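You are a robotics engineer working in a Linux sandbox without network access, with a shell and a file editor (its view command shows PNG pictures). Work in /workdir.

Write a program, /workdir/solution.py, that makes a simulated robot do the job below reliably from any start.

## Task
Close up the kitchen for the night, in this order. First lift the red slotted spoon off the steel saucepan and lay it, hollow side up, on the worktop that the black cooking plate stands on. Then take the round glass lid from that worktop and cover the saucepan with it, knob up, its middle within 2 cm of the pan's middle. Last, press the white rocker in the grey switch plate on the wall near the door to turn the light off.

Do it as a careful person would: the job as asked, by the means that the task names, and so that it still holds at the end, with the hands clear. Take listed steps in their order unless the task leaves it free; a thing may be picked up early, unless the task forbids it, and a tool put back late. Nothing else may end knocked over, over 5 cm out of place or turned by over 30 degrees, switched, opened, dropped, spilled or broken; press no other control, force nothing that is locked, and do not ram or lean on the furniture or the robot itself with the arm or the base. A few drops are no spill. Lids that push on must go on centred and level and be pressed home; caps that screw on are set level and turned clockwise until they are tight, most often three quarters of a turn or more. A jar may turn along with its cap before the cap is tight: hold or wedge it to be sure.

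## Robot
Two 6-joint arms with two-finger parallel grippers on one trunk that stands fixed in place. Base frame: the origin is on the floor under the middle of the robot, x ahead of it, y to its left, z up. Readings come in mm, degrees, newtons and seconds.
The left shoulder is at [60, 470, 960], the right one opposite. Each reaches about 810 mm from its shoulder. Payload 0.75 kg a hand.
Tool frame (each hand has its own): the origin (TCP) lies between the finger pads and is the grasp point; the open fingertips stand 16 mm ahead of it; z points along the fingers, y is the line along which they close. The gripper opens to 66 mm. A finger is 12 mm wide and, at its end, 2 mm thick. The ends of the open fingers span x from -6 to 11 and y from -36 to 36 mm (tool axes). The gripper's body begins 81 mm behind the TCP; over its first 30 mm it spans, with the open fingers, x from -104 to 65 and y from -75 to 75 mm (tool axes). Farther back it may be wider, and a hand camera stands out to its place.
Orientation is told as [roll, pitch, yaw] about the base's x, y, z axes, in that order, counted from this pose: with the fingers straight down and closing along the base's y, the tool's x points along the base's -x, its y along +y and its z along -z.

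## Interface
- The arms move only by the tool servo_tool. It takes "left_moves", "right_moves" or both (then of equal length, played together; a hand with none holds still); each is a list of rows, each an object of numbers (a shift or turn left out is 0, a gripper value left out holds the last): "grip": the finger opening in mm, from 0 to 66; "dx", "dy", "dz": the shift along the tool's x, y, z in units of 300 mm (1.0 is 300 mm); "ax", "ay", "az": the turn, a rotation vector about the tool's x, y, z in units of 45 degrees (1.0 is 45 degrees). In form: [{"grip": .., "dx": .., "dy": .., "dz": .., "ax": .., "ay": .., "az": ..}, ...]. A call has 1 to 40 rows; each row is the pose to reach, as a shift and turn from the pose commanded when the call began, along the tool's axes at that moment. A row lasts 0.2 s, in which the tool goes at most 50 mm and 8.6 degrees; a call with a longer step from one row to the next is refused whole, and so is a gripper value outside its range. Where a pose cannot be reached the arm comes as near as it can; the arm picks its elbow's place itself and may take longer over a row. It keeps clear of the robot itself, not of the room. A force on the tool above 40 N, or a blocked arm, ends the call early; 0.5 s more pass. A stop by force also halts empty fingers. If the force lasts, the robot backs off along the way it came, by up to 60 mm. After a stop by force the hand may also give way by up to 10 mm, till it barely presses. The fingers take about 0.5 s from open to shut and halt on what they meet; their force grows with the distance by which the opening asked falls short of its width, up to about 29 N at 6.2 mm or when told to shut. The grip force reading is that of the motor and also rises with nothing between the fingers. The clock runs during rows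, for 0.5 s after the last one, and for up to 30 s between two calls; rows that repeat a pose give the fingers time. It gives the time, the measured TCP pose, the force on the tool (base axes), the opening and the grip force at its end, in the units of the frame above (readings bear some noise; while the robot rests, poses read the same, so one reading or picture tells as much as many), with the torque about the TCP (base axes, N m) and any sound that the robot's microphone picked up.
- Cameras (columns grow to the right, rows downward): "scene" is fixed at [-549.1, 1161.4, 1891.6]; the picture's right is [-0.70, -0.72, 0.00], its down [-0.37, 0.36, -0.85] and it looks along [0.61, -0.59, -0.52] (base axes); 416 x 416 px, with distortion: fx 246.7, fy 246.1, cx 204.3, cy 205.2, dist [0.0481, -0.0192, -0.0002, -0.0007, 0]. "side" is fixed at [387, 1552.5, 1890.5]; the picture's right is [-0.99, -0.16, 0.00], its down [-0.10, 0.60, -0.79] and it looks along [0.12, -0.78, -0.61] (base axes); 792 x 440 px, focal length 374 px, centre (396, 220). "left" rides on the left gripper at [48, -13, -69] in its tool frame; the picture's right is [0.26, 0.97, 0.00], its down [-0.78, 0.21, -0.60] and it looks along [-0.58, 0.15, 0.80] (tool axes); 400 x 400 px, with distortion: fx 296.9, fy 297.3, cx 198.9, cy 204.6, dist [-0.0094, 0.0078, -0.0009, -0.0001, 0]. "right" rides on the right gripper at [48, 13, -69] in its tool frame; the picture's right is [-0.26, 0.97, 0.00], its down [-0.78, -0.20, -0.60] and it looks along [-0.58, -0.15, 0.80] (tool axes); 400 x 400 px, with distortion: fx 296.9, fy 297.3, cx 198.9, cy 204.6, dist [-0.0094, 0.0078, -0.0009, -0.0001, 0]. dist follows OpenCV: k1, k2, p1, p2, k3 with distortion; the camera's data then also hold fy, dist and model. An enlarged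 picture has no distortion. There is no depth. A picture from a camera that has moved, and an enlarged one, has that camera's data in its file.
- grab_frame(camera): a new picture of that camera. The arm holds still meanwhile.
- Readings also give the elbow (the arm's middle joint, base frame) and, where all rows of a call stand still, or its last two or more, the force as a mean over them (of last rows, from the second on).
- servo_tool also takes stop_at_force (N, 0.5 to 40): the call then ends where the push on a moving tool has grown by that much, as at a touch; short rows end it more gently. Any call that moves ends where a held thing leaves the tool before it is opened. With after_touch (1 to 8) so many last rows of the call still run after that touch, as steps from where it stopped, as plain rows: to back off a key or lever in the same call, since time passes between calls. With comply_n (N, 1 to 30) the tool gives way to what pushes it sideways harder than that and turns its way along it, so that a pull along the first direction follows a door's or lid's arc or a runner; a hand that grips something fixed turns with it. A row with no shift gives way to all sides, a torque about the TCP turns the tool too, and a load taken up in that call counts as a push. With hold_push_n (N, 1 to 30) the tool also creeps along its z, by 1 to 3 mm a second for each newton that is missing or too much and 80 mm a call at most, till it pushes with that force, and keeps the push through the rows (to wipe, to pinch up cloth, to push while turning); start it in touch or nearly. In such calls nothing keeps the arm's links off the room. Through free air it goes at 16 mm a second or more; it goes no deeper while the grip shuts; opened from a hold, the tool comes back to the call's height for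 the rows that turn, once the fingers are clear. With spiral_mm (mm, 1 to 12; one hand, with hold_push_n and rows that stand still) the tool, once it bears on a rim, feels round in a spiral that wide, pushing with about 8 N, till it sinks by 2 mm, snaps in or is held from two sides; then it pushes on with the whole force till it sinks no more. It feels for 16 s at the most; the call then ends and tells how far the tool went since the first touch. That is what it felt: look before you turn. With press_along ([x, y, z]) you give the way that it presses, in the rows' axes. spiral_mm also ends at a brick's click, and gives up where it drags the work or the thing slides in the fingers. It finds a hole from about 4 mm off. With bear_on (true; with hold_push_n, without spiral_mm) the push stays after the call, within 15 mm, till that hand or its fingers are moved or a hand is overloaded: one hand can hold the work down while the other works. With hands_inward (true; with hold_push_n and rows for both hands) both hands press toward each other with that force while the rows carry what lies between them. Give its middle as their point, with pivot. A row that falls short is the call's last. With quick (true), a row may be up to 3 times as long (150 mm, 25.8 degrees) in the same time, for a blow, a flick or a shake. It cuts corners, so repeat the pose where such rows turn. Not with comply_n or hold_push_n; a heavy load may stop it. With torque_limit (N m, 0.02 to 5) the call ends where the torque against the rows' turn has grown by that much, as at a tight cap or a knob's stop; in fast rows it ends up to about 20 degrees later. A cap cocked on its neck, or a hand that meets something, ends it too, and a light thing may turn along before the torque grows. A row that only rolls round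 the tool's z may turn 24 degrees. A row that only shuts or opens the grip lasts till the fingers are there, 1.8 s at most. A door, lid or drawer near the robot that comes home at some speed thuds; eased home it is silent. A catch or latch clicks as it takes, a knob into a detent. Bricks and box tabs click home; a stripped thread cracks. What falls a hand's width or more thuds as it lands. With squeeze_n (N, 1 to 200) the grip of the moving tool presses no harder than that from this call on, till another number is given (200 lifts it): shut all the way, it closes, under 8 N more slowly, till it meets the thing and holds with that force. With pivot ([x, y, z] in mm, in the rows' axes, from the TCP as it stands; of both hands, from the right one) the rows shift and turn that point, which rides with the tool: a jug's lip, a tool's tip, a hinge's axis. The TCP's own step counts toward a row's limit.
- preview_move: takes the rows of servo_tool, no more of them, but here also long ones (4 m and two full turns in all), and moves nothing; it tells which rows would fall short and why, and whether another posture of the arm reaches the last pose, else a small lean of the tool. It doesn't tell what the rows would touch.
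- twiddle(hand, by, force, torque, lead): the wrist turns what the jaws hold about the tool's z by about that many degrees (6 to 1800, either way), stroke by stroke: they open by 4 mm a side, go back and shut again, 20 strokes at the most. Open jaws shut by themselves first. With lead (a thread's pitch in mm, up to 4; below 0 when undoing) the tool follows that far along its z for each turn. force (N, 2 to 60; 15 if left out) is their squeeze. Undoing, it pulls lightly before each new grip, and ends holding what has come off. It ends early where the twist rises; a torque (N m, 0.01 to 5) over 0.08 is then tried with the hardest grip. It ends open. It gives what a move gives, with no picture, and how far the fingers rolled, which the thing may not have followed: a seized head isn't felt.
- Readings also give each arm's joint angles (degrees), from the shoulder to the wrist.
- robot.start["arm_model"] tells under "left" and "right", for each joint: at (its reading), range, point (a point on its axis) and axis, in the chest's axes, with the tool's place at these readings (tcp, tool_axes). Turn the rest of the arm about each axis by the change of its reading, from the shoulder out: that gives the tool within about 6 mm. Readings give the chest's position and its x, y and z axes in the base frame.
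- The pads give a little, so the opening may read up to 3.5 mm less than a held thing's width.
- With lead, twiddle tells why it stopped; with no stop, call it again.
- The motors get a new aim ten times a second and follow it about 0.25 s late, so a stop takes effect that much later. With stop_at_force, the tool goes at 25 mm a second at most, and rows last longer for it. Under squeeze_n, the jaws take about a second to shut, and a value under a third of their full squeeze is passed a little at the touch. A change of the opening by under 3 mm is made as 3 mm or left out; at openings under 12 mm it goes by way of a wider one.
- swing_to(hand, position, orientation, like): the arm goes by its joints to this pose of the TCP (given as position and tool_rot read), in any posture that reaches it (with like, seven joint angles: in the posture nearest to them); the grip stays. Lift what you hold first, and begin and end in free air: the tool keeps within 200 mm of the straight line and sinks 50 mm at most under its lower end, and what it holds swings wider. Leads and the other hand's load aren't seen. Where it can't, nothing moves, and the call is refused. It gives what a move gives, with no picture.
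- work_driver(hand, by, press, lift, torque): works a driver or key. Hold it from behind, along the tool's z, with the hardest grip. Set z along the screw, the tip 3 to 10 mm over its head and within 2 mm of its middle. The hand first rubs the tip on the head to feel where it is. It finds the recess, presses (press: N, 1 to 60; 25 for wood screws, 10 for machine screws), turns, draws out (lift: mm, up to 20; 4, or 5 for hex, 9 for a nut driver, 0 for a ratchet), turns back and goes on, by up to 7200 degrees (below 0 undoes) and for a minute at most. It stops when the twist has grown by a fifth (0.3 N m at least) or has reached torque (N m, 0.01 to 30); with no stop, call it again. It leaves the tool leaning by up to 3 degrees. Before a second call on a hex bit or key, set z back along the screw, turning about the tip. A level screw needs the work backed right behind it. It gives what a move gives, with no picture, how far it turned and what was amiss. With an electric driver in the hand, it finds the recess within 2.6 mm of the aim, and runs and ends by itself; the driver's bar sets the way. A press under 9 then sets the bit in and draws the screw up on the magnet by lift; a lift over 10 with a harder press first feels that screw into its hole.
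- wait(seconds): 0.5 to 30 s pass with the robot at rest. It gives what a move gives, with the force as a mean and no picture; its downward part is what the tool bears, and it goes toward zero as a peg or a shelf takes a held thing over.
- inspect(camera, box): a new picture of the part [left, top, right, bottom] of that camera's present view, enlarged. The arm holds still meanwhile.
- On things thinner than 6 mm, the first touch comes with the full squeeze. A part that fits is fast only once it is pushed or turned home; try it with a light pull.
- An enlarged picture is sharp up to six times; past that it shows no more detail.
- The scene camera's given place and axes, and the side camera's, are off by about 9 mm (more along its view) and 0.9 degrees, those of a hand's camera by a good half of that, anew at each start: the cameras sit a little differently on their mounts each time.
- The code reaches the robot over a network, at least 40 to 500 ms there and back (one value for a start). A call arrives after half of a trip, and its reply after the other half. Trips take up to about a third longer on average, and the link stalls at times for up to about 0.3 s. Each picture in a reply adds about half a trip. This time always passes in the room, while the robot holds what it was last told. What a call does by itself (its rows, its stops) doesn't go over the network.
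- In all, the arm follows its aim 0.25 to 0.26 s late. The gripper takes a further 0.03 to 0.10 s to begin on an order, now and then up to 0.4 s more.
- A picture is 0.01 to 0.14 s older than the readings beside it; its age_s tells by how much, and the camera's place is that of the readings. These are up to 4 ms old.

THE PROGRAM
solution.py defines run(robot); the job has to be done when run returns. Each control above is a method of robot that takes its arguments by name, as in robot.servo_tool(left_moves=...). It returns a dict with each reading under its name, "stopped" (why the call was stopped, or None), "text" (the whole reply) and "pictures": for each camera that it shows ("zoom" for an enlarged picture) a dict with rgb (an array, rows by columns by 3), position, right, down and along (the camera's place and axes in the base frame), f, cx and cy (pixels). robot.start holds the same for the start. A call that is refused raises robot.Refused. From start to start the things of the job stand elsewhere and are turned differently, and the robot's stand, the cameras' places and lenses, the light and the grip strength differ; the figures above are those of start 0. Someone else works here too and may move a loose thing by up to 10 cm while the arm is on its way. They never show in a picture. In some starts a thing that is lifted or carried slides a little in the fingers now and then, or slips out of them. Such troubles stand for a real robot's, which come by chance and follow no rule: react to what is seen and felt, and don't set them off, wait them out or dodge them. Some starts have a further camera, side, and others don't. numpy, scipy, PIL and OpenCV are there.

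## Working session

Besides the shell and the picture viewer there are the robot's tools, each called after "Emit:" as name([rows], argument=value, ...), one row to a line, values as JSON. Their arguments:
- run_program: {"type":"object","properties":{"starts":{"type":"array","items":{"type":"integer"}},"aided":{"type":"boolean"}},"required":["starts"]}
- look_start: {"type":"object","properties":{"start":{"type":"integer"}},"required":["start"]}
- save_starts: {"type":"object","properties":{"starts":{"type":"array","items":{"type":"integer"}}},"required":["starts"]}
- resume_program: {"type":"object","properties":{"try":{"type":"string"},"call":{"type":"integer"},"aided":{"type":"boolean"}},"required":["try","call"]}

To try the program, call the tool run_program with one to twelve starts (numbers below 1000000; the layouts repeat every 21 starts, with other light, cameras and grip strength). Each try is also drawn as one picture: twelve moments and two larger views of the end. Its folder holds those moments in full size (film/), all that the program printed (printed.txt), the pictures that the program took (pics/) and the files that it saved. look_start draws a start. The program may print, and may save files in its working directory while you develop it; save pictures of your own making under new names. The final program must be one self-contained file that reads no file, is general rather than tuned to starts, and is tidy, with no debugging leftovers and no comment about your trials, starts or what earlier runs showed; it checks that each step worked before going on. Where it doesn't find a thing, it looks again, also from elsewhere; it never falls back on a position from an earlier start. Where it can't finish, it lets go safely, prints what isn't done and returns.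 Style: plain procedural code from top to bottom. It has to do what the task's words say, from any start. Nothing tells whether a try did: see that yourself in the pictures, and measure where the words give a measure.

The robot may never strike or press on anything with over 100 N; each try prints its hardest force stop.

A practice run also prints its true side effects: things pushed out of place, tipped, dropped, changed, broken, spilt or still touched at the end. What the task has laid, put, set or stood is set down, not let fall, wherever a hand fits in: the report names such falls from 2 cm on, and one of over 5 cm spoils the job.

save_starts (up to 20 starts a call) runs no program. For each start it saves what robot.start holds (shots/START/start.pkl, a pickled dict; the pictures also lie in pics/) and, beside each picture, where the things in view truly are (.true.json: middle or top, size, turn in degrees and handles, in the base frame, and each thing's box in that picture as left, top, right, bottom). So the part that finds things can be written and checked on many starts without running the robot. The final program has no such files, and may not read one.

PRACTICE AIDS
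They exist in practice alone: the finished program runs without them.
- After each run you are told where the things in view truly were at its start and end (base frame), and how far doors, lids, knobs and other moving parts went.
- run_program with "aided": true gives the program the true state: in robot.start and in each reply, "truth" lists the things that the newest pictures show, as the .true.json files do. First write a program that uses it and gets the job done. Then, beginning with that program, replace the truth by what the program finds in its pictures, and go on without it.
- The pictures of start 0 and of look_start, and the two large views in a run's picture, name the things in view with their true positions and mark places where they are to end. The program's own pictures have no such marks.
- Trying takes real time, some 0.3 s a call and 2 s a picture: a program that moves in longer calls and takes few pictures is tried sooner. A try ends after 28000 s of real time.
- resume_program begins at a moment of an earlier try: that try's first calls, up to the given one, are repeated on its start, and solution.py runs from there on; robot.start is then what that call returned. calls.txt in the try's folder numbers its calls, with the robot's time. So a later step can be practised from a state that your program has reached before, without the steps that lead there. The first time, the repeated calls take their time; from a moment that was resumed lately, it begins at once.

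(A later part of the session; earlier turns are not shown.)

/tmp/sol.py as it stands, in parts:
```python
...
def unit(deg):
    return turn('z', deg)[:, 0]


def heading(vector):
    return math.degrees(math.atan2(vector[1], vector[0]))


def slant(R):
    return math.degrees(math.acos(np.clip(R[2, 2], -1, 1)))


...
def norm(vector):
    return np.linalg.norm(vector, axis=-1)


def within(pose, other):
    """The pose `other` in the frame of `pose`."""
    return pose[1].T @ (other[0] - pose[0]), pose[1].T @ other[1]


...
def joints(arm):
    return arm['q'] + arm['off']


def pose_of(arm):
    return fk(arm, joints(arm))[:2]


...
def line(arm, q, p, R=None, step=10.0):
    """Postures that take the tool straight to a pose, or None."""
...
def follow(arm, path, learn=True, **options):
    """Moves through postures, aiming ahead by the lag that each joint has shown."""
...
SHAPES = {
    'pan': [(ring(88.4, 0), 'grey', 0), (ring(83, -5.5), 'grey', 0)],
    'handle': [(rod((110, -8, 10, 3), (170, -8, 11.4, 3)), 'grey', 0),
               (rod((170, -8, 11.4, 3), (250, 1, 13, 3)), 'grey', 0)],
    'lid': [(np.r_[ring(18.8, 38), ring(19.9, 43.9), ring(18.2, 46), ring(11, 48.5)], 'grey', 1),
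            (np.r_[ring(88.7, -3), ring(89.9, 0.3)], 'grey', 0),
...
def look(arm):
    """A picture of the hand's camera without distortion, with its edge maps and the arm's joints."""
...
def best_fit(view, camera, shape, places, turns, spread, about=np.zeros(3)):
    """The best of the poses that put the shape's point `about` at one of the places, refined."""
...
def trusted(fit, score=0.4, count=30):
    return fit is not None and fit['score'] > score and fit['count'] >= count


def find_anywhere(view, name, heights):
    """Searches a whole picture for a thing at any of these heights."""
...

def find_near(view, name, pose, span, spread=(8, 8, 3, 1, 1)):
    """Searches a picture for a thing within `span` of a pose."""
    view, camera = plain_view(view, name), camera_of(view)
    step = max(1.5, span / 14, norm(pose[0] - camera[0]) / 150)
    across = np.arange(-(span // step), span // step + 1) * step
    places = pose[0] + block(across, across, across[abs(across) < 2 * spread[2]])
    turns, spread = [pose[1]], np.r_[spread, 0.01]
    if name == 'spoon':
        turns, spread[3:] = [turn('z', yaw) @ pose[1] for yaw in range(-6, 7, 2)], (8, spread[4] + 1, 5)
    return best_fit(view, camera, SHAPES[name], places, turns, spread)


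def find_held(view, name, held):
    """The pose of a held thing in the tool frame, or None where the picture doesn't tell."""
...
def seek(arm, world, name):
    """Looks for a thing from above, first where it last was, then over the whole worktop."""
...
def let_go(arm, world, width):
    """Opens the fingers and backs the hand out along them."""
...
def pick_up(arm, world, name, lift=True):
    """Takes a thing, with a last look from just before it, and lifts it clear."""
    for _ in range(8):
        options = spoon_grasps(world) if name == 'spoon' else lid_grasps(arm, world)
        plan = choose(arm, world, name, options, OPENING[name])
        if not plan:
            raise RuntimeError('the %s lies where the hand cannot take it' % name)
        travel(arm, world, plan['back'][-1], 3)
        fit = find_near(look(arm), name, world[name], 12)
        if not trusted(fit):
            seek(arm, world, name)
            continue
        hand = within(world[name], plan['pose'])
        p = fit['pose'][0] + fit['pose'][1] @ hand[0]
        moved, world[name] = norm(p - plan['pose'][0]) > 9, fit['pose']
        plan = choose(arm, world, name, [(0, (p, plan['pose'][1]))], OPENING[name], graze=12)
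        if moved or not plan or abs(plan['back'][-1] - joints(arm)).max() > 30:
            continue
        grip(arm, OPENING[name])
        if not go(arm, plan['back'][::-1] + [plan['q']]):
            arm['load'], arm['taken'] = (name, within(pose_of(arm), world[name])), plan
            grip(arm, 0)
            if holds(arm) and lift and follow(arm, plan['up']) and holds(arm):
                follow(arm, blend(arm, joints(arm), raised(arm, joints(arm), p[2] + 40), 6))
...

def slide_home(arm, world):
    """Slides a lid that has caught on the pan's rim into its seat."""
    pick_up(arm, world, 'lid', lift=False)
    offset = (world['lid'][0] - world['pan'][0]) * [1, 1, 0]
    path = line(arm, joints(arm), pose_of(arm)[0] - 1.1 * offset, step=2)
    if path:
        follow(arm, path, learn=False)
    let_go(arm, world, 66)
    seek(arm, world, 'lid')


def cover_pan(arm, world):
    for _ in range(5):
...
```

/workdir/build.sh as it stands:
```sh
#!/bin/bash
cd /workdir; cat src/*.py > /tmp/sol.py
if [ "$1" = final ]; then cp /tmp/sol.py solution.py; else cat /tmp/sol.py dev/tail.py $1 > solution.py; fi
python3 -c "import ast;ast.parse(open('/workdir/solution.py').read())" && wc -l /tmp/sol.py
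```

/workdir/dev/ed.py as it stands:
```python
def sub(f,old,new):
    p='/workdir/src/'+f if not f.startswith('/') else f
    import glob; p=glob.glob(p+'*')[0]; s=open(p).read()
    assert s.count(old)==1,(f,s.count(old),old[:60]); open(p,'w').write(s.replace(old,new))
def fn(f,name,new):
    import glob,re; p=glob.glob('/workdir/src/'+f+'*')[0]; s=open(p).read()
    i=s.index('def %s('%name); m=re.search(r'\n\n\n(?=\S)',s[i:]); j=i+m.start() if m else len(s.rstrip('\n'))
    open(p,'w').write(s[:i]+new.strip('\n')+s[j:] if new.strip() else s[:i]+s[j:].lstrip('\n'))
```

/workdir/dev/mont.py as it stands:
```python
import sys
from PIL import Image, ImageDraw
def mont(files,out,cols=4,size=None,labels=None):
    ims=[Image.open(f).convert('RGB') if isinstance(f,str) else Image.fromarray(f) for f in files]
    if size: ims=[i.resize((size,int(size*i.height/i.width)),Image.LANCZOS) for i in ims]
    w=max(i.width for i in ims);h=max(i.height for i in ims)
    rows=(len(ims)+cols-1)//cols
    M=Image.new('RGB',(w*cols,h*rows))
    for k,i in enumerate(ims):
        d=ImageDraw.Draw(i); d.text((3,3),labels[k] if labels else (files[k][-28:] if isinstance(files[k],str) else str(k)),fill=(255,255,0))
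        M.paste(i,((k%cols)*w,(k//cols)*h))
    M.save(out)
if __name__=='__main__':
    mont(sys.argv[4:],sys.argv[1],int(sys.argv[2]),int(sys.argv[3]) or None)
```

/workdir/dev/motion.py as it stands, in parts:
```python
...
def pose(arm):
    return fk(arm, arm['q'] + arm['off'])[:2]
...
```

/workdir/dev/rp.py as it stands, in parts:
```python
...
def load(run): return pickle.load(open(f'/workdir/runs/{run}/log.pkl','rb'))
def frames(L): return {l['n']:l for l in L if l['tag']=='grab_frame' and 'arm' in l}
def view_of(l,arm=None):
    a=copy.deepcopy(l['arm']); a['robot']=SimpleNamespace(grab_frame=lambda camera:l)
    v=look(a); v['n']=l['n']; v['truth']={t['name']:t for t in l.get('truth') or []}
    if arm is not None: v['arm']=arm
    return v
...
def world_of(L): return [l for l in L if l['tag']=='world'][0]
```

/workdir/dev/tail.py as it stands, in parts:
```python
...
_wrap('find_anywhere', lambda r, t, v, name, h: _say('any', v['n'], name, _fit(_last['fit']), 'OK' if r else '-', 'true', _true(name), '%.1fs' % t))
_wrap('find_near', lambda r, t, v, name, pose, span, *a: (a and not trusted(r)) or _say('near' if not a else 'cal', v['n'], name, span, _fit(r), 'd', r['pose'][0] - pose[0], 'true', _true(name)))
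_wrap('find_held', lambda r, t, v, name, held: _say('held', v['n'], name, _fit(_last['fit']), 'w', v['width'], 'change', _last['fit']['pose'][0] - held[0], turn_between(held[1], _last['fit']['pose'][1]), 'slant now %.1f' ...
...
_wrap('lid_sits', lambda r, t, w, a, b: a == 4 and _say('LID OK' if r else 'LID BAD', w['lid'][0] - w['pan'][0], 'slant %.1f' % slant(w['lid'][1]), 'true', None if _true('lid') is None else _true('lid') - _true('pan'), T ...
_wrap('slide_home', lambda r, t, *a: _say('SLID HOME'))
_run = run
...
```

View /tmp/m.png

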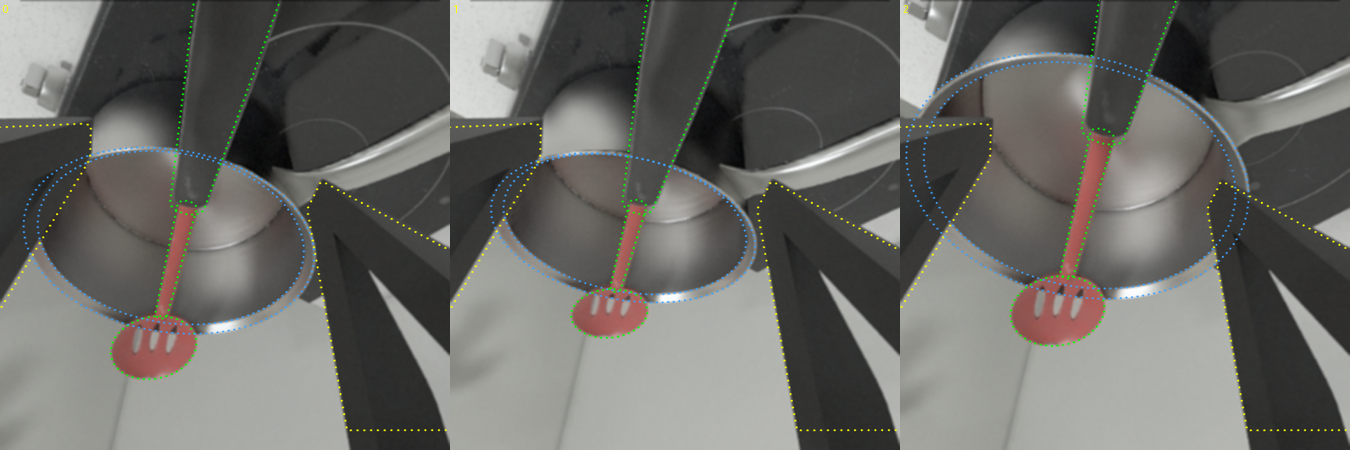

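```bash
cd /workdir; cat > /tmp/a.py <<'E'
exec(open('/workdir/dev/rp.py').read())
import os,re
for run in sorted(glob.glob('/workdir/runs/02[0-3]*')):
    run=os.path.basename(run); L=load(run); F=frames(L); W=world_of(L); w=W['world']
    ns=[int(m.group(1)) for m in re.finditer(r'near (\d+) spoon',open(f'/workdir/runs/{run}/trace.txt').read())]
    if not ns or run.startswith('022'): continue
    for n in ns[:3 if '18' in run else 1]:
        v=view_of(F[n]); p,R=w['spoon']
        a=find_near(v,'spoon',w['spoon'],12)
        c=find_near(v,'pan',w['pan'],12)
        o,T=within(w['spoon'],w['pan'])
        keep=SHAPES['spoon']; SHAPES['spoon']=keep+[(o+C@T.T,ch,s) for C,ch,s in SHAPES['pan']]
        b=find_near(v,'spoon',w['spoon'],12); SHAPES['spoon']=keep
        g=lambda f: (f['pose'][0]+f['pose'][1]@[-80,0,0]-(p+R@[-80,0,0]))@R
        print(run,n,'alone',g(a),'%.2f'%a['score'],'joint',g(b),'%.2f'%b['score'],(b['shares']*10).astype(int),'pan',(c['pose'][0]-w['pan'][0])@R,'%.2f'%c['score'])
E
python3 /tmp/a.py
```

```text
020_start0 23 alone [-0.4 -1.5  0.5] 0.81 joint [ 0.5 -1.7  1.7] 0.79 [6 3 8 7 8] pan [ 1.  -1.2  0.8] 0.59
020_start4 26 alone [ 0.4 -0.  -2.6] 0.72 joint [ 0.  -0.3 -0.3] 0.68 [9 0 6 7 5] pan [ 0.5 -0.2  3.3] 0.44
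020_start6 23 alone [ 5.7 -2.3  0.6] 0.86 joint [-1.5 -2.1  1.1] 0.84 [7 6 7 8 7] pan [-1.2 -2.  -0. ] 0.64
020_start7 34 alone [-3.2 -1.5  1.6] 0.72 joint [-2.8 -1.6 -0.2] 0.73 [8 0 7 7 8] pan [-2.6 -1.6  2.4] 0.65
020_start9 24 alone [-9.3 -1.7  4.4] 0.83 joint [-0.  -1.4  0.8] 0.85 [5 6 7 8 7] pan [ 0.4 -0.3 -0.5] 0.77
021_start10 23 alone [-1.1 -1.  -0.1] 0.80 joint [ 0.4 -1.3  1.7] 0.83 [6 6 7 8 7] pan [ 0.9 -0.7  0.4] 0.71
021_start11 23 alone [-8.2  0.5  7. ] 0.84 joint [2.7 0.2 2.8] 0.79 [5 4 7 5 5] pan [-1.6 -1.4  2.4] 0.56
021_start12 24 alone [-6.1 -0.8  4.9] 0.86 joint [ 0.3 -1.7  0.8] 0.77 [6 3 8 8 7] pan [ 0.7 -1.3 -0.4] 0.50
021_start13 24 alone [-0.8 -1.1 -0.8] 0.83 joint [ 0.2 -0.9  1.4] 0.79 [6 1 6 7 7] pan [ 0.2 -0.4  1.3] 0.54
021_start14 24 alone [-4.5 -0.8  5. ] 0.87 joint [ 0.2 -1.5  2.7] 0.79 [5 4 7 7 6] pan [ 0.6 -1.4  1.5] 0.47
021_start7 24 alone [-3.2 -1.9  2.3] 0.76 joint [-2.1 -2.2 -1.6] 0.71 [8 0 7 7 8] pan [-1.9 -2.1  1.7] 0.64
021_start8 22 alone [-2.6 -0.2 -0. ] 0.81 joint [-2.2 -1.1 -2.8] 0.78 [9 2 7 5 6] pan [-0.5 -0.4  0.9] 0.56
023_start15 22 alone [ 9.9 -1.1  1.1] 0.81 joint [ 2.9 -1.3  0.8] 0.77 [5 3 6 7 7] pan [ 7.8  1.9 -4.1] 0.57
023_start16 25 alone [-6.6 -2.2  6.7] 0.81 joint [ 0.9 -1.6  2.6] 0.83 [6 4 6 7 7] pan [ 0.4 -2.   2. ] 0.69
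023_start17 23 alone [-6.9 -0.8  1.7] 0.79 joint [-0.1 -1.   1.7] 0.79 [5 5 8 7 7] pan [-3.9 -1.9  1.6] 0.64
023_start18 24 alone [-9.6  0.7  5.4] 0.83 joint [-1.   0.8  0.5] 0.79 [7 5 7 8 7] pan [-0.4  0.7 -0.1] 0.54
023_start18 28 alone [ 2.7  0.6 -1.2] 0.84 joint [-1.4  0.6 -0.4] 0.80 [6 6 6 8 6] pan [-0.1  1.3 -0.9] 0.58
023_start18 30 alone [-5.2  0.8  1.9] 0.87 joint [-0.2  0.8 -0. ] 0.82 [8 6 7 7 7] pan [-0.2  0.6  0.2] 0.62
023_start19 24 alone [-12.   -0.1   9.2] 0.79 joint [-1.7 -1.9  2.9] 0.83 [3 5 8 7 7] pan [-1.4 -1.8  3.3] 0.60
023_start20 24 alone [-2.6 -1.8  1.4] 0.79 joint [-1.4 -1.8  1.7] 0.76 [8 0 8 7 8] pan [-1.3 -2.   2. ] 0.63
023_start8 24 alone [-3.8 -1.4 -1.9] 0.77 joint [-1.1  0.6  0.6] 0.84 [7 0 7 8 8] pan [0.6 0.6 1.8] 0.64
```

```bash
cd /workdir; cat > /tmp/e.py <<'E'
exec(open('/workdir/dev/ed.py').read())
sub('40','''def find_near(view, name, pose, span, spread=(8, 8, 3, 1, 1)):
    """Searches a picture for a thing within `span` of a pose."""''','''def find_near(view, name, pose, span, spread=(8, 8, 3, 1, 1), beside=()):
    """Searches a picture for a thing within `span` of a pose, along with any parts that lie beside it."""''')
sub('40',"""    return best_fit(view, camera, SHAPES[name], places, turns, spread)


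def find_held""","""    return best_fit(view, camera, SHAPES[name] + list(beside), places, turns, spread)


def find_in_place(view, world, name):
    \"\"\"The pose of a thing seen from close by, or None if it is not where it was.

    For a spoon on the pan, the pan's rim tells the distance better than the spoon itself.
    \"\"\"
    fit = find_near(view, name, world[name], 12)
    if not trusted(fit):
        return None
    p, R = within(world[name], world['pan'])
    if name == 'spoon' and norm(p) < 70:
        rim = [(p + cloud @ R.T, channel, sign) for cloud, channel, sign in SHAPES['pan']]
        both = find_near(view, name, world[name], 12, beside=rim)
        if both['score'] > fit['score'] - 0.15:
            return both['pose']
    return fit['pose']


def find_held""")
sub('60',"""        fit = find_near(look(arm), name, world[name], 12)
        if not trusted(fit):
            seek(arm, world, name)
            continue
        hand = within(world[name], plan['pose'])
        p = fit['pose'][0] + fit['pose'][1] @ hand[0]
        moved, world[name] = norm(p - plan['pose'][0]) > 9, fit['pose']
""","""        seen = find_in_place(look(arm), world, name)
        if not seen:
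            seek(arm, world, name)
            continue
        p = seen[0] + seen[1] @ within(world[name], plan['pose'])[0]
        moved, world[name] = norm(p - plan['pose'][0]) > 15, seen
""")
fn('60','slide_home','''
def slide_home(arm, world):
    """Slides a lid that has caught on the pan's rim toward its low side, into its seat."""
    p, R = world['lid']
    slide = (4 + norm((p - world['pan'][0])[:2])) * unit(heading(R[:, 2]))
    pick_up(arm, world, 'lid', lift=False)
    path = line(arm, joints(arm), pose_of(arm)[0] + slide, step=2)
    if path:
        follow(arm, path, learn=False)
    let_go(arm, world, 66)
    seek(arm, world, 'lid')
''')
sub('/workdir/dev/tail',"lambda r, t, v, name, pose, span, *a: (a","lambda r, t, v, name, pose, span, *a, **k: (a")
E
python3 /tmp/e.py; ./build.sh; cat > /tmp/a.py <<'E'
exec(open('/workdir/dev/rp.py').read())
import os,re
for run in sorted(glob.glob('/workdir/runs/0[12]*')):
    if not os.path.exists(run+'/trace.txt') or int(os.path.basename(run)[:3])<19: continue
    t=open(run+'/trace.txt').read(); run=os.path.basename(run)
    ms=list(re.finditer(r'any (\d+) lid .*sl([\d.]+) OK.*\n(?:SLID|LID OK|near)',t))
    if not ms: continue
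    L=load(run); F=frames(L)
    for m in ms:
        v=view_of(F[int(m.group(1))]); T=v['truth']
        if 'saucepan lid' not in T or T['saucepan lid']['centre'][2]<1080: continue
        f=find_anywhere(v,'lid',[1070]); p=T['saucepan']; c=np.array(T['saucepan lid']['centre'])-(np.array(p['centre'])-83*unit(p['yaw']))
        if f and (slant(f['pose'][1])>0.85 or c[2]>67.5): print(run,m.group(1),'slant %.1f toward %.0f'%(slant(f['pose'][1]),heading(f['pose'][1][:,2])),'true offset',c,'back %.0f'%heading(-c))
E
python3 /tmp/a.py
```

```text
1309 /tmp/sol.py
019_start1 69 slant 1.5 toward 175 true offset [ 4.3 -0.5 69. ] back 173
019_start3 74 slant 2.0 toward 33 true offset [-6.2 -1.6 70. ] back 14
019_start5 73 slant 1.4 toward -24 true offset [ 0.3 -0.2 66. ] back 143
023_start16 71 slant 0.9 toward -16 true offset [ 0.1  0.5 66. ] back -103
023_start17 77 slant 2.4 toward -155 true offset [ 5.1  0.1 70. ] back -179
023_start17 91 slant 2.5 toward -146 true offset [ 5.1  1.1 70. ] back -168
```

Emit:
run_program(starts=[100,101,102,103,104,105,106,107,108,109,110,113], aided=true)

```text
start 100: the program ran to its end; ended at 267 s after 117 calls; force stops 0; side effects: none; picture: runs/024_start100/film.png
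truly, at the start (base frame, mm): slotted spoon middle [644.0, 401.0, 1078.0], turned 10.0 degrees; right sink unit worktop top [638.0, 628.0, 910.0], turned -90.0 degrees; saucepan lid middle [494.0, 841.0, 939.0], turned 14.0 degrees; saucepan middle [595.0, 446.0, 1024.0], turned 150.0 degrees; light switch rocker middle [50.0, -685.0, 1243.0], turned to 7.0 degrees (shut -7.0, open 7.0); induction plate heat dial middle [447.0, 370.0, 947.0], turned to 210.0 degrees (shut 210.0, open 0.0); induction plate middle [623.0, 450.0, 942.0], turned -90.0 degrees
truly, at the end (base frame, mm): slotted spoon middle [540.0, 689.0, 922.0], turned 10.0 degrees; right sink unit worktop top [638.0, 628.0, 910.0], turned -90.0 degrees; saucepan lid middle [675.0, 404.0, 1090.0], turned -33.0 degrees; saucepan middle [602.0, 446.0, 1024.0], turned 150.0 degrees; light switch rocker middle [50.0, -685.0, 1243.0], turned to -6.9 degrees (shut -7.0, open 7.0); induction plate heat dial middle [447.0, 370.0, 947.0], turned to 210.0 degrees (shut 210.0, open 0.0); induction plate middle [623.0, 450.0, 942.0], turned -90.0 degrees; top sink unit drawer middle [575.0, 571.0, 787.0], slid to 0.0 (shut 0.0, open 475.0)
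truly, parts that move: light switch rocker turns from -7 (shut) to 7 (open) degrees: 7 at the start, -6.9 to 7 on the way, -6.9 at the end; induction plate heat dial turns from 210 (shut) to 0 (open) degrees: 210 at the start, 210 to 210 on the way, 210 at the end; top sink unit drawer slides from 0 (shut) to 475 (open) mm: 0 at the start, 0 to 0 on the way, 0 at the end; second sink unit drawer slides from 0 (shut) to 475 (open) mm: 0 at the start, 0 to 0 on the way, 0 at the end
Done: the spoon lies on the worktop, the lid is on the pan and the light is off.

start 101: the program ran to its end; ended at 214 s after 108 calls; force stops 2, the hardest at 40 N; side effects: none; picture: runs/024_start101/film.png
truly, at the start (base frame, mm): slotted spoon middle [688.0, 358.0, 1078.0], turned 42.0 degrees; right sink unit worktop top [688.0, 578.0, 910.0], turned -90.0 degrees; saucepan lid middle [508.0, 883.0, 939.0], turned 27.0 degrees; saucepan middle [623.0, 371.0, 1024.0], turned -178.0 degrees; light switch rocker middle [100.0, -735.0, 1243.0], turned to 7.0 degrees (shut -7.0, open 7.0); induction plate heat dial middle [497.0, 320.0, 947.0], turned to 210.0 degrees (shut 210.0, open 0.0); induction plate middle [673.0, 400.0, 942.0], turned -90.0 degrees
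truly, at the end (base frame, mm): slotted spoon middle [572.0, 691.0, 922.0], turned 41.0 degrees; right sink unit worktop top [688.0, 578.0, 910.0], turned -90.0 degrees; saucepan lid middle [706.0, 373.0, 1090.0], turned -24.0 degrees; saucepan middle [623.0, 371.0, 1024.0], turned -178.0 degrees; light switch rocker middle [100.0, -735.0, 1243.0], turned to -7.0 degrees (shut -7.0, open 7.0); induction plate middle [673.0, 400.0, 942.0], turned -90.0 degrees; induction plate heat dial middle [497.0, 320.0, 947.0], turned to 210.0 degrees (shut 210.0, open 0.0)
truly, parts that move: light switch rocker turns from -7 (shut) to 7 (open) degrees: 7 at the start, -7 to 7 on the way, -7 at the end; induction plate heat dial turns from 210 (shut) to 0 (open) degrees: 210 at the start, 210 to 210 on the way, 210 at the end; top sink unit drawer slides from 0 (shut) to 475 (open) mm: 0 at the start, 0 to 0 on the way, 0 at the end; second sink unit drawer slides from 0 (shut) to 475 (open) mm: 0 at the start, 0 to 0 on the way, 0 at the end
Done: the spoon lies on the worktop, the lid is on the pan and the light is off.

start 102: the program ran to its end; ended at 204 s after 93 calls; force stops 0; side effects: none; picture: runs/024_start102/film.png
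truly, at the start (base frame, mm): slotted spoon middle [511.0, 453.0, 1078.0], turned -68.0 degrees; right sink unit worktop top [588.0, 678.0, 910.0], turned -90.0 degrees; saucepan lid middle [474.0, 806.0, 939.0], turned 83.0 degrees; saucepan middle [546.0, 510.0, 1024.0], turned 72.0 degrees; light switch rocker middle [0.0, -635.0, 1243.0], turned to 7.0 degrees (shut -7.0, open 7.0); induction plate heat dial middle [397.0, 420.0, 947.0], turned to 210.0 degrees (shut 210.0, open 0.0); induction plate middle [573.0, 500.0, 942.0], turned -90.0 degrees
truly, at the end (base frame, mm): slotted spoon middle [339.0, 606.0, 922.0], turned -88.0 degrees; right sink unit worktop top [588.0, 678.0, 910.0], turned -90.0 degrees; saucepan lid middle [520.0, 431.0, 1090.0], turned 41.0 degrees; saucepan middle [546.0, 510.0, 1024.0], turned 72.0 degrees; light switch rocker middle [0.0, -635.0, 1243.0], turned to -6.9 degrees (shut -7.0, open 7.0); induction plate heat dial middle [397.0, 420.0, 947.0], turned to 210.0 degrees (shut 210.0, open 0.0); induction plate middle [573.0, 500.0, 942.0], turned -90.0 degrees
truly, parts that move: light switch rocker turns from -7 (shut) to 7 (open) degrees: 7 at the start, -6.9 to 7 on the way, -6.9 at the end; induction plate heat dial turns from 210 (shut) to 0 (open) degrees: 210 at the start, 210 to 210 on the way, 210 at the end; top sink unit drawer slides from 0 (shut) to 475 (open) mm: 0 at the start, 0 to 0 on the way, 0 at the end; second sink unit drawer slides from 0 (shut) to 475 (open) mm: 0 at the start, 0 to 0 on the way, 0 at the end
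Done: the spoon lies on the worktop, the lid is on the pan and the light is off.

start 103: the program ran to its end; ended at 208 s after 96 calls; force stops 0; side effects: none; picture: runs/024_start103/film.png
truly, at the start (base frame, mm): slotted spoon middle [612.0, 516.0, 1078.0], turned 93.0 degrees; right sink unit worktop top [588.0, 678.0, 910.0], turned -90.0 degrees; saucepan lid middle [466.0, 843.0, 939.0], turned 149.0 degrees; saucepan middle [560.0, 473.0, 1024.0], turned -128.0 degrees; light switch rocker middle [0.0, -635.0, 1243.0], turned to 7.0 degrees (shut -7.0, open 7.0); induction plate heat dial middle [397.0, 420.0, 947.0], turned to 210.0 degrees (shut 210.0, open 0.0); induction plate middle [573.0, 500.0, 942.0], turned -90.0 degrees
truly, at the end (base frame, mm): slotted spoon middle [502.0, 718.0, 922.0], turned 10.0 degrees; right sink unit worktop top [588.0, 678.0, 910.0], turned -90.0 degrees; saucepan lid middle [610.0, 539.0, 1090.0], turned 110.0 degrees; saucepan middle [560.0, 473.0, 1024.0], turned -127.0 degrees; light switch rocker middle [0.0, -635.0, 1243.0], turned to -6.9 degrees (shut -7.0, open 7.0); induction plate middle [573.0, 500.0, 942.0], turned -90.0 degrees; induction plate heat dial middle [397.0, 420.0, 947.0], turned to 210.0 degrees (shut 210.0, open 0.0); induction plate plug middle [879.0, 700.0, 1080.0], turned -90.0 degrees
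truly, parts that move: light switch rocker turns from -7 (shut) to 7 (open) degrees: 7 at the start, -6.9 to 7 on the way, -6.9 at the end; induction plate heat dial turns from 210 (shut) to 0 (open) degrees: 210 at the start, 210 to 210 on the way, 210 at the end; top sink unit drawer slides from 0 (shut) to 475 (open) mm: 0 at the start, 0 to 0 on the way, 0 at the end; second sink unit drawer slides from 0 (shut) to 475 (open) mm: 0 at the start, 0 to 0 on the way, 0 at the end
Done: the spoon lies on the worktop, the lid is on the pan and the light is off.

start 104: the program ran to its end; ended at 193 s after 91 calls; force stops 0; side effects: none; picture: runs/024_start104/film.png
truly, at the start (base frame, mm): slotted spoon middle [550.0, 532.0, 1078.0], turned 134.0 degrees; right sink unit worktop top [588.0, 678.0, 910.0], turned -90.0 degrees; saucepan lid middle [431.0, 863.0, 939.0], turned -162.0 degrees; saucepan middle [540.0, 466.0, 1024.0], turned -86.0 degrees; light switch rocker middle [0.0, -635.0, 1243.0], turned to 7.0 degrees (shut -7.0, open 7.0); induction plate heat dial middle [397.0, 420.0, 947.0], turned to 210.0 degrees (shut 210.0, open 0.0); induction plate middle [573.0, 500.0, 942.0], turned -90.0 degrees
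truly, at the end (base frame, mm): slotted spoon middle [463.0, 729.0, 922.0], turned -178.0 degrees; right sink unit worktop top [588.0, 678.0, 910.0], turned -90.0 degrees; saucepan lid middle [535.0, 549.0, 1090.0], turned 163.0 degrees; saucepan middle [544.0, 466.0, 1024.0], turned -84.0 degrees; light switch rocker middle [0.0, -635.0, 1243.0], turned to -6.9 degrees (shut -7.0, open 7.0); induction plate middle [573.0, 500.0, 942.0], turned -90.0 degrees; induction plate heat dial middle [397.0, 420.0, 947.0], turned to 210.0 degrees (shut 210.0, open 0.0)
truly, parts that move: light switch rocker turns from -7 (shut) to 7 (open) degrees: 7 at the start, -6.9 to 7 on the way, -6.9 at the end; induction plate heat dial turns from 210 (shut) to 0 (open) degrees: 210 at the start, 210 to 210 on the way, 210 at the end; top sink unit drawer slides from 0 (shut) to 475 (open) mm: 0 at the start, 0 to 0 on the way, 0 at the end; second sink unit drawer slides from 0 (shut) to 475 (open) mm: 0 at the start, 0 to 0 on the way, 0 at the end; third sink unit drawer slides from 0 (shut) to 475 (open) mm: 0 at the start, 0 to 0 on the way, 0 at the end
Done: the spoon lies on the worktop, the lid is on the pan and the light is off.

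start 105: the program ran to its end; ended at 193 s after 83 calls; force stops 0; side effects: none; picture: runs/024_start105/film.png
truly, at the start (base frame, mm): slotted spoon middle [642.0, 442.0, 1078.0], turned 40.0 degrees; right sink unit worktop top [638.0, 678.0, 910.0], turned -90.0 degrees; saucepan lid middle [544.0, 987.0, 939.0], turned 55.0 degrees; saucepan middle [577.0, 456.0, 1024.0], turned -180.0 degrees; light switch rocker middle [50.0, -635.0, 1243.0], turned to 7.0 degrees (shut -7.0, open 7.0); induction plate heat dial middle [447.0, 420.0, 947.0], turned to 210.0 degrees (shut 210.0, open 0.0); induction plate middle [623.0, 500.0, 942.0], turned -90.0 degrees
truly, at the end (base frame, mm): slotted spoon middle [539.0, 783.0, 922.0], turned -17.0 degrees; right sink unit worktop top [638.0, 678.0, 910.0], turned -90.0 degrees; saucepan lid middle [660.0, 458.0, 1090.0], turned 6.0 degrees; saucepan middle [577.0, 457.0, 1024.0], turned -180.0 degrees; light switch rocker middle [50.0, -635.0, 1243.0], turned to -6.9 degrees (shut -7.0, open 7.0); induction plate middle [623.0, 500.0, 942.0], turned -90.0 degrees; induction plate heat dial middle [447.0, 420.0, 947.0], turned to 210.0 degrees (shut 210.0, open 0.0)
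truly, parts that move: light switch rocker turns from -7 (shut) to 7 (open) degrees: 7 at the start, -6.9 to 7 on the way, -6.9 at the end; induction plate heat dial turns from 210 (shut) to 0 (open) degrees: 210 at the start, 210 to 210 on the way, 210 at the end; top sink unit drawer slides from 0 (shut) to 475 (open) mm: 0 at the start, 0 to 0 on the way, 0 at the end; second sink unit drawer slides from 0 (shut) to 475 (open) mm: 0 at the start, 0 to 0 on the way, 0 at the end
Done: the spoon lies on the worktop, the lid is on the pan and the light is off.

start 106: the program ran to its end; ended at 202 s after 86 calls; force stops 0; side effects: none; picture: runs/024_start106/film.png
truly, at the start (base frame, mm): slotted spoon middle [660.0, 509.0, 1078.0], turned 82.0 degrees; right sink unit worktop top [588.0, 678.0, 910.0], turned -90.0 degrees; saucepan lid middle [489.0, 989.0, 939.0], turned 8.0 degrees; saucepan middle [601.0, 476.0, 1024.0], turned -138.0 degrees; light switch rocker middle [0.0, -635.0, 1243.0], turned to 7.0 degrees (shut -7.0, open 7.0); induction plate heat dial middle [397.0, 420.0, 947.0], turned to 210.0 degrees (shut 210.0, open 0.0); induction plate middle [573.0, 500.0, 942.0], turned -90.0 degrees
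truly, at the end (base frame, mm): slotted spoon middle [502.0, 747.0, 922.0], turned 0.0 degrees; right sink unit worktop top [588.0, 678.0, 910.0], turned -90.0 degrees; saucepan lid middle [664.0, 534.0, 1091.0], turned -49.0 degrees; saucepan middle [601.0, 478.0, 1024.0], turned -139.0 degrees; light switch rocker middle [0.0, -635.0, 1243.0], turned to -6.9 degrees (shut -7.0, open 7.0); induction plate middle [573.0, 500.0, 942.0], turned -90.0 degrees; induction plate heat dial middle [397.0, 420.0, 947.0], turned to 210.0 degrees (shut 210.0, open 0.0); induction plate plug middle [879.0, 700.0, 1080.0], turned -90.0 degrees; induction plate cord middle [826.0, 669.0, 945.0]
truly, parts that move: light switch rocker turns from -7 (shut) to 7 (open) degrees: 7 at the start, -6.9 to 7 on the way, -6.9 at the end; induction plate heat dial turns from 210 (shut) to 0 (open) degrees: 210 at the start, 210 to 210 on the way, 210 at the end; top sink unit drawer slides from 0 (shut) to 475 (open) mm: 0 at the start, 0 to 0 on the way, 0 at the end; second sink unit drawer slides from 0 (shut) to 475 (open) mm: 0 at the start, 0 to 0 on the way, 0 at the end
Done: the spoon lies on the worktop, the lid is on the pan and the light is off.

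start 107: the program ran to its end; ended at 227 s after 89 calls; force stops 0; side effects: none; picture: runs/024_start107/film.png
truly, at the start (base frame, mm): slotted spoon middle [592.0, 418.0, 1078.0], turned 31.0 degrees; right sink unit worktop top [588.0, 678.0, 910.0], turned -90.0 degrees; saucepan lid middle [489.0, 870.0, 939.0], turned -93.0 degrees; saucepan middle [530.0, 443.0, 1024.0], turned 171.0 degrees; light switch rocker middle [0.0, -635.0, 1243.0], turned to 7.0 degrees (shut -7.0, open 7.0); induction plate heat dial middle [397.0, 420.0, 947.0], turned to 210.0 degrees (shut 210.0, open 0.0); induction plate middle [573.0, 500.0, 942.0], turned -90.0 degrees
truly, at the end (base frame, mm): slotted spoon middle [531.0, 719.0, 922.0], turned 8.0 degrees; right sink unit worktop top [588.0, 678.0, 910.0], turned -90.0 degrees; saucepan lid middle [612.0, 431.0, 1090.0], turned -140.0 degrees; saucepan middle [530.0, 442.0, 1024.0], turned 171.0 degrees; light switch rocker middle [0.0, -635.0, 1243.0], turned to -6.9 degrees (shut -7.0, open 7.0); induction plate middle [573.0, 500.0, 942.0], turned -90.0 degrees; induction plate heat dial middle [397.0, 420.0, 947.0], turned to 210.0 degrees (shut 210.0, open 0.0)
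truly, parts that move: light switch rocker turns from -7 (shut) to 7 (open) degrees: 7 at the start, -6.9 to 7 on the way, -6.9 at the end; induction plate heat dial turns from 210 (shut) to 0 (open) degrees: 210 at the start, 210 to 210 on the way, 210 at the end; top sink unit drawer slides from 0 (shut) to 475 (open) mm: 0 at the start, 0 to 0 on the way, 0 at the end; second sink unit drawer slides from 0 (shut) to 475 (open) mm: 0 at the start, 0 to 0 on the way, 0 at the end
Done: the spoon lies on the worktop, the lid is on the pan and the light is off.

start 108: the program ran to its end; ended at 218 s after 90 calls; force stops 0; side effects: none; picture: runs/024_start108/film.png
truly, at the start (base frame, mm): slotted spoon middle [646.0, 471.0, 1078.0], turned 48.0 degrees; right sink unit worktop top [638.0, 628.0, 910.0], turned -90.0 degrees; saucepan lid middle [552.0, 905.0, 939.0], turned -23.0 degrees; saucepan middle [579.0, 477.0, 1024.0], turned -172.0 degrees; light switch rocker middle [50.0, -685.0, 1243.0], turned to 7.0 degrees (shut -7.0, open 7.0); induction plate heat dial middle [447.0, 370.0, 947.0], turned to 210.0 degrees (shut 210.0, open 0.0); induction plate middle [623.0, 450.0, 942.0], turned -90.0 degrees
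truly, at the end (base frame, mm): slotted spoon middle [550.0, 728.0, 922.0], turned -15.0 degrees; right sink unit worktop top [638.0, 628.0, 910.0], turned -90.0 degrees; saucepan lid middle [663.0, 488.0, 1090.0], turned -65.0 degrees; saucepan middle [581.0, 477.0, 1024.0], turned -172.0 degrees; light switch rocker middle [50.0, -685.0, 1243.0], turned to -6.9 degrees (shut -7.0, open 7.0); induction plate heat dial middle [447.0, 370.0, 947.0], turned to 210.0 degrees (shut 210.0, open 0.0); induction plate middle [623.0, 450.0, 942.0], turned -90.0 degrees; top sink unit drawer middle [575.0, 571.0, 787.0], slid to 0.0 (shut 0.0, open 475.0)
truly, parts that move: light switch rocker turns from -7 (shut) to 7 (open) degrees: 7 at the start, -6.9 to 7 on the way, -6.9 at the end; induction plate heat dial turns from 210 (shut) to 0 (open) degrees: 210 at the start, 210 to 210 on the way, 210 at the end; top sink unit drawer slides from 0 (shut) to 475 (open) mm: 0 at the start, 0 to 0 on the way, 0 at the end; second sink unit drawer slides from 0 (shut) to 475 (open) mm: 0 at the start, 0 to 0 on the way, 0 at the end
Done: the spoon lies on the worktop, the lid is on the pan and the light is off.

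start 109: the program ran to its end; ended at 202 s after 94 calls; force stops 0; side effects: none; picture: runs/024_start109/film.png
truly, at the start (base frame, mm): slotted spoon middle [533.0, 475.0, 1078.0], turned -155.0 degrees; right sink unit worktop top [588.0, 678.0, 910.0], turned -90.0 degrees; saucepan lid middle [485.0, 988.0, 939.0], turned 100.0 degrees; saucepan middle [592.0, 444.0, 1024.0], turned -15.0 degrees; light switch rocker middle [0.0, -635.0, 1243.0], turned to 7.0 degrees (shut -7.0, open 7.0); induction plate heat dial middle [397.0, 420.0, 947.0], turned to 210.0 degrees (shut 210.0, open 0.0); induction plate middle [573.0, 500.0, 942.0], turned -90.0 degrees
truly, at the end (base frame, mm): slotted spoon middle [508.0, 770.0, 922.0], turned 0.0 degrees; right sink unit worktop top [588.0, 678.0, 910.0], turned -90.0 degrees; saucepan lid middle [511.0, 466.0, 1090.0], turned 48.0 degrees; saucepan middle [592.0, 444.0, 1024.0], turned -15.0 degrees; light switch rocker middle [0.0, -635.0, 1243.0], turned to -6.9 degrees (shut -7.0, open 7.0); induction plate heat dial middle [397.0, 420.0, 947.0], turned to 210.0 degrees (shut 210.0, open 0.0); induction plate middle [573.0, 500.0, 942.0], turned -90.0 degrees
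truly, parts that move: light switch rocker turns from -7 (shut) to 7 (open) degrees: 7 at the start, -6.9 to 7 on the way, -6.9 at the end; induction plate heat dial turns from 210 (shut) to 0 (open) degrees: 210 at the start, 210 to 210 on the way, 210 at the end; top sink unit drawer slides from 0 (shut) to 475 (open) mm: 0 at the start, 0 to 0 on the way, 0 at the end; second sink unit drawer slides from 0 (shut) to 475 (open) mm: 0 at the start, 0 to 0 on the way, 0 at the end
Done: the spoon lies on the worktop, the lid is on the pan and the light is off.

start 110: the program ran to its end; ended at 217 s after 91 calls; force stops 0; side effects: none; picture: runs/024_start110/film.png
truly, at the start (base frame, mm): slotted spoon middle [602.0, 350.0, 1078.0], turned 45.0 degrees; right sink unit worktop top [588.0, 578.0, 910.0], turned -90.0 degrees; saucepan lid middle [421.0, 812.0, 939.0], turned 144.0 degrees; saucepan middle [536.0, 359.0, 1024.0], turned -175.0 degrees; light switch rocker middle [0.0, -735.0, 1243.0], turned to 7.0 degrees (shut -7.0, open 7.0); induction plate heat dial middle [397.0, 320.0, 947.0], turned to 210.0 degrees (shut 210.0, open 0.0); induction plate middle [573.0, 400.0, 942.0], turned -90.0 degrees; top sink unit drawer middle [525.0, 521.0, 787.0], slid to 0.0 (shut 0.0, open 475.0)
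truly, at the end (base frame, mm): slotted spoon middle [497.0, 633.0, 922.0], turned 9.0 degrees; right sink unit worktop top [588.0, 578.0, 910.0], turned -90.0 degrees; saucepan lid middle [620.0, 365.0, 1090.0], turned 89.0 degrees; saucepan middle [536.0, 359.0, 1024.0], turned -175.0 degrees; light switch rocker middle [0.0, -735.0, 1243.0], turned to -6.9 degrees (shut -7.0, open 7.0); induction plate heat dial middle [397.0, 320.0, 947.0], turned to 210.0 degrees (shut 210.0, open 0.0); induction plate middle [573.0, 400.0, 942.0], turned -90.0 degrees; top sink unit drawer middle [525.0, 521.0, 787.0], slid to 0.0 (shut 0.0, open 475.0)
truly, parts that move: light switch rocker turns from -7 (shut) to 7 (open) degrees: 7 at the start, -6.9 to 7 on the way, -6.9 at the end; induction plate heat dial turns from 210 (shut) to 0 (open) degrees: 210 at the start, 210 to 210 on the way, 210 at the end; top sink unit drawer slides from 0 (shut) to 475 (open) mm: 0 at the start, 0 to 0 on the way, 0 at the end; second sink unit drawer slides from 0 (shut) to 475 (open) mm: 0 at the start, 0 to 0 on the way, 0 at the end
Done: the spoon lies on the worktop, the lid is on the pan and the light is off.

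start 113: the program ran to its end; ended at 299 s after 136 calls; force stops 0; side effects: none; picture: runs/024_start113/film.png
truly, at the start (base frame, mm): slotted spoon middle [690.0, 544.0, 1078.0], turned 149.0 degrees; right sink unit worktop top [688.0, 678.0, 910.0], turned -90.0 degrees; saucepan lid middle [565.0, 934.0, 939.0], turned -5.0 degrees; saucepan middle [697.0, 477.0, 1024.0], turned -71.0 degrees; light switch rocker middle [100.0, -635.0, 1243.0], turned to 7.0 degrees (shut -7.0, open 7.0); induction plate heat dial middle [497.0, 420.0, 947.0], turned to 210.0 degrees (shut 210.0, open 0.0); induction plate middle [673.0, 500.0, 942.0], turned -90.0 degrees
truly, at the end (base frame, mm): slotted spoon middle [586.0, 773.0, 922.0], turned 175.0 degrees; right sink unit worktop top [688.0, 678.0, 910.0], turned -90.0 degrees; saucepan lid middle [670.0, 556.0, 1090.0], turned -43.0 degrees; saucepan middle [697.0, 477.0, 1024.0], turned -71.0 degrees; light switch rocker middle [100.0, -635.0, 1243.0], turned to -6.9 degrees (shut -7.0, open 7.0); induction plate middle [673.0, 500.0, 942.0], turned -90.0 degrees; induction plate heat dial middle [497.0, 420.0, 947.0], turned to 210.0 degrees (shut 210.0, open 0.0)
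truly, parts that move: light switch rocker turns from -7 (shut) to 7 (open) degrees: 7 at the start, -6.9 to 7 on the way, -6.9 at the end; induction plate heat dial turns from 210 (shut) to 0 (open) degrees: 210 at the start, 210 to 210 on the way, 210 at the end; top sink unit drawer slides from 0 (shut) to 475 (open) mm: 0 at the start, 0 to 0 on the way, 0 at the end; second sink unit drawer slides from 0 (shut) to 475 (open) mm: 0 at the start, 0 to 0 on the way, 0 at the end
Done: the spoon lies on the worktop, the lid is on the pan and the light is off.
```

```bash
cd /workdir; cat > dev/odd.py <<'E'
import sys,glob,re
for f in sorted(glob.glob('/workdir/runs/%s*/trace.txt'%sys.argv[1])):
    out=[]; seen_world=False
    for l in open(f):
        l=re.sub(r'  +',' ',l.strip()); 
        if l.startswith('world'): seen_world=True
        m=re.search(r'sc(-?[\d.]+) n(\d+)',l); sc=float(m.group(1)) if m else 1
        odd=('!! call' in l and 'heard: click' not in l) or 'BAD' in l or 'SLID' in l or 'Traceback' in l or 'Error' in l or 'None None' in l
        odd|= seen_world and l.startswith(('near','any','switch','rocker')) and sc<0.6
        odd|= l.startswith('held') and sc<0.42
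        odd|= l.startswith('PRESS') and 'True' not in l
        if l.startswith('held'):
            s=float(re.search(r'slant now ([\d.]+)',l).group(1))
            if s>10: odd=True
        if odd: out.append('   '+re.sub(r'; the comm.*|\(the readings.*|, .size.*','',l)[:int(sys.argv[2]) if len(sys.argv)>2 else 130])
    if out: print(f.split('/')[3]); print('\n'.join(out))
E
python3 dev/odd.py 024 150
```

```text
024_start100
   SLID HOME
   SLID HOME
024_start101
   !! call 56 stopped in row 1 (left hand): the force on the tool passed its limit at 40 N 
   !! call 57 stopped in row 1 (left hand): the force on the tool passed its limit at 40 N 
024_start103
   near 46 lid 12 sc0.17 n49 [3 1 1] p[468.3 855.4 922.3] sl0.5 d [ 9.5 14.1 3.7] true [498. 930. 919.]
024_start104
   held 33 spoon sc0.78 n150 [9 0 9] p[-44.6 -0.6 -8.1] sl163.1 w 18.2 change [ 0.7 -0.4 0.1] [-15. 1.4 -0.8] slant now 15.1 true tilt 11
024_start106
   held 28 spoon sc0.63 n132 [6 0 8] p[-88.1 -0.4 5. ] sl167.1 w 20.0 change [ -3.2 -0.7 -10.3] [-11.3 -5.5 1.4] slant now 13.5 true tilt 8
   held 32 spoon sc0.70 n143 [7 0 9] p[-82.1 -1. 1.8] sl157.0 w 20.0 change [ 6. -0.6 -3.1] [10.4 -0.6 0.5] slant now 10.3 true tilt 15
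024_start108
   held 29 spoon sc0.57 n39 [2 6 3] p[-88.2 -0.3 80.4] sl132.2 w 23.2 change [11.9 -0.1 11. ] [ 0.6 12.4 -0.3] slant now 13.3 true tilt 10
   held 32 spoon sc0.19 n48 [2 2 9] p[-85.9 -1.4 79.6] sl131.7 w 23.2 change [ 2.3 -1.2 -0.8] [4.7 0.2 0.1] slant now 4.4 true tilt 14
024_start109
   near 24 spoon 12 sc0.59 n73 [3 0 7] p[ 538.8 474.4 1072.2] sl3.6 d [ 8.3 4.8 -2.7] true [ 533. 475. 1073.]
   near 24 spoon 12 sc0.55 n124 [1 0 7 7 8] p[ 530.5 470.3 1076.4] sl0.4 d [0.1 0.7 1.6] true [ 533. 475. 1073.]
   held 31 spoon sc0.48 n72 [6 0 6] p[ 77.3 2. -10.9] sl166.7 w 19.1 change [ 2.3 2.9 28.3] [ 6.3 35.5 -4.7] slant now 37.1 true tilt 1
024_start113
   held 47 spoon sc0.40 n29 [4 0 6] p[ 40.7 0.3 -14.2] sl138.1 w 16.8 change [-0.1 0.3 1.4] [ 1.1 0.7 -0.7] slant now 1.4 true tilt 7
   !! call 64 stopped in row 1 (left hand): the held thing left the tool
   any 71 lid sc0.37 n97 [0 7 2] p[ 666.9 556.4 1062.5] sl1.2 - true [567. 937. 919.] 0.5s
   any 73 lid sc0.36 n34 [2 3 1] p[770. 394.5 909.7] sl4.6 - true [567. 937. 919.] 0.5s
   any 75 lid sc0.33 n50 [1 2 3] p[ 681.9 533. 1026.7] sl3.5 - true [567. 937. 919.] 0.4s
   LID BAD [-102.1 380.4 -148.7] slant 0.4 true [-103. 381.5 -145. ] 0
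```

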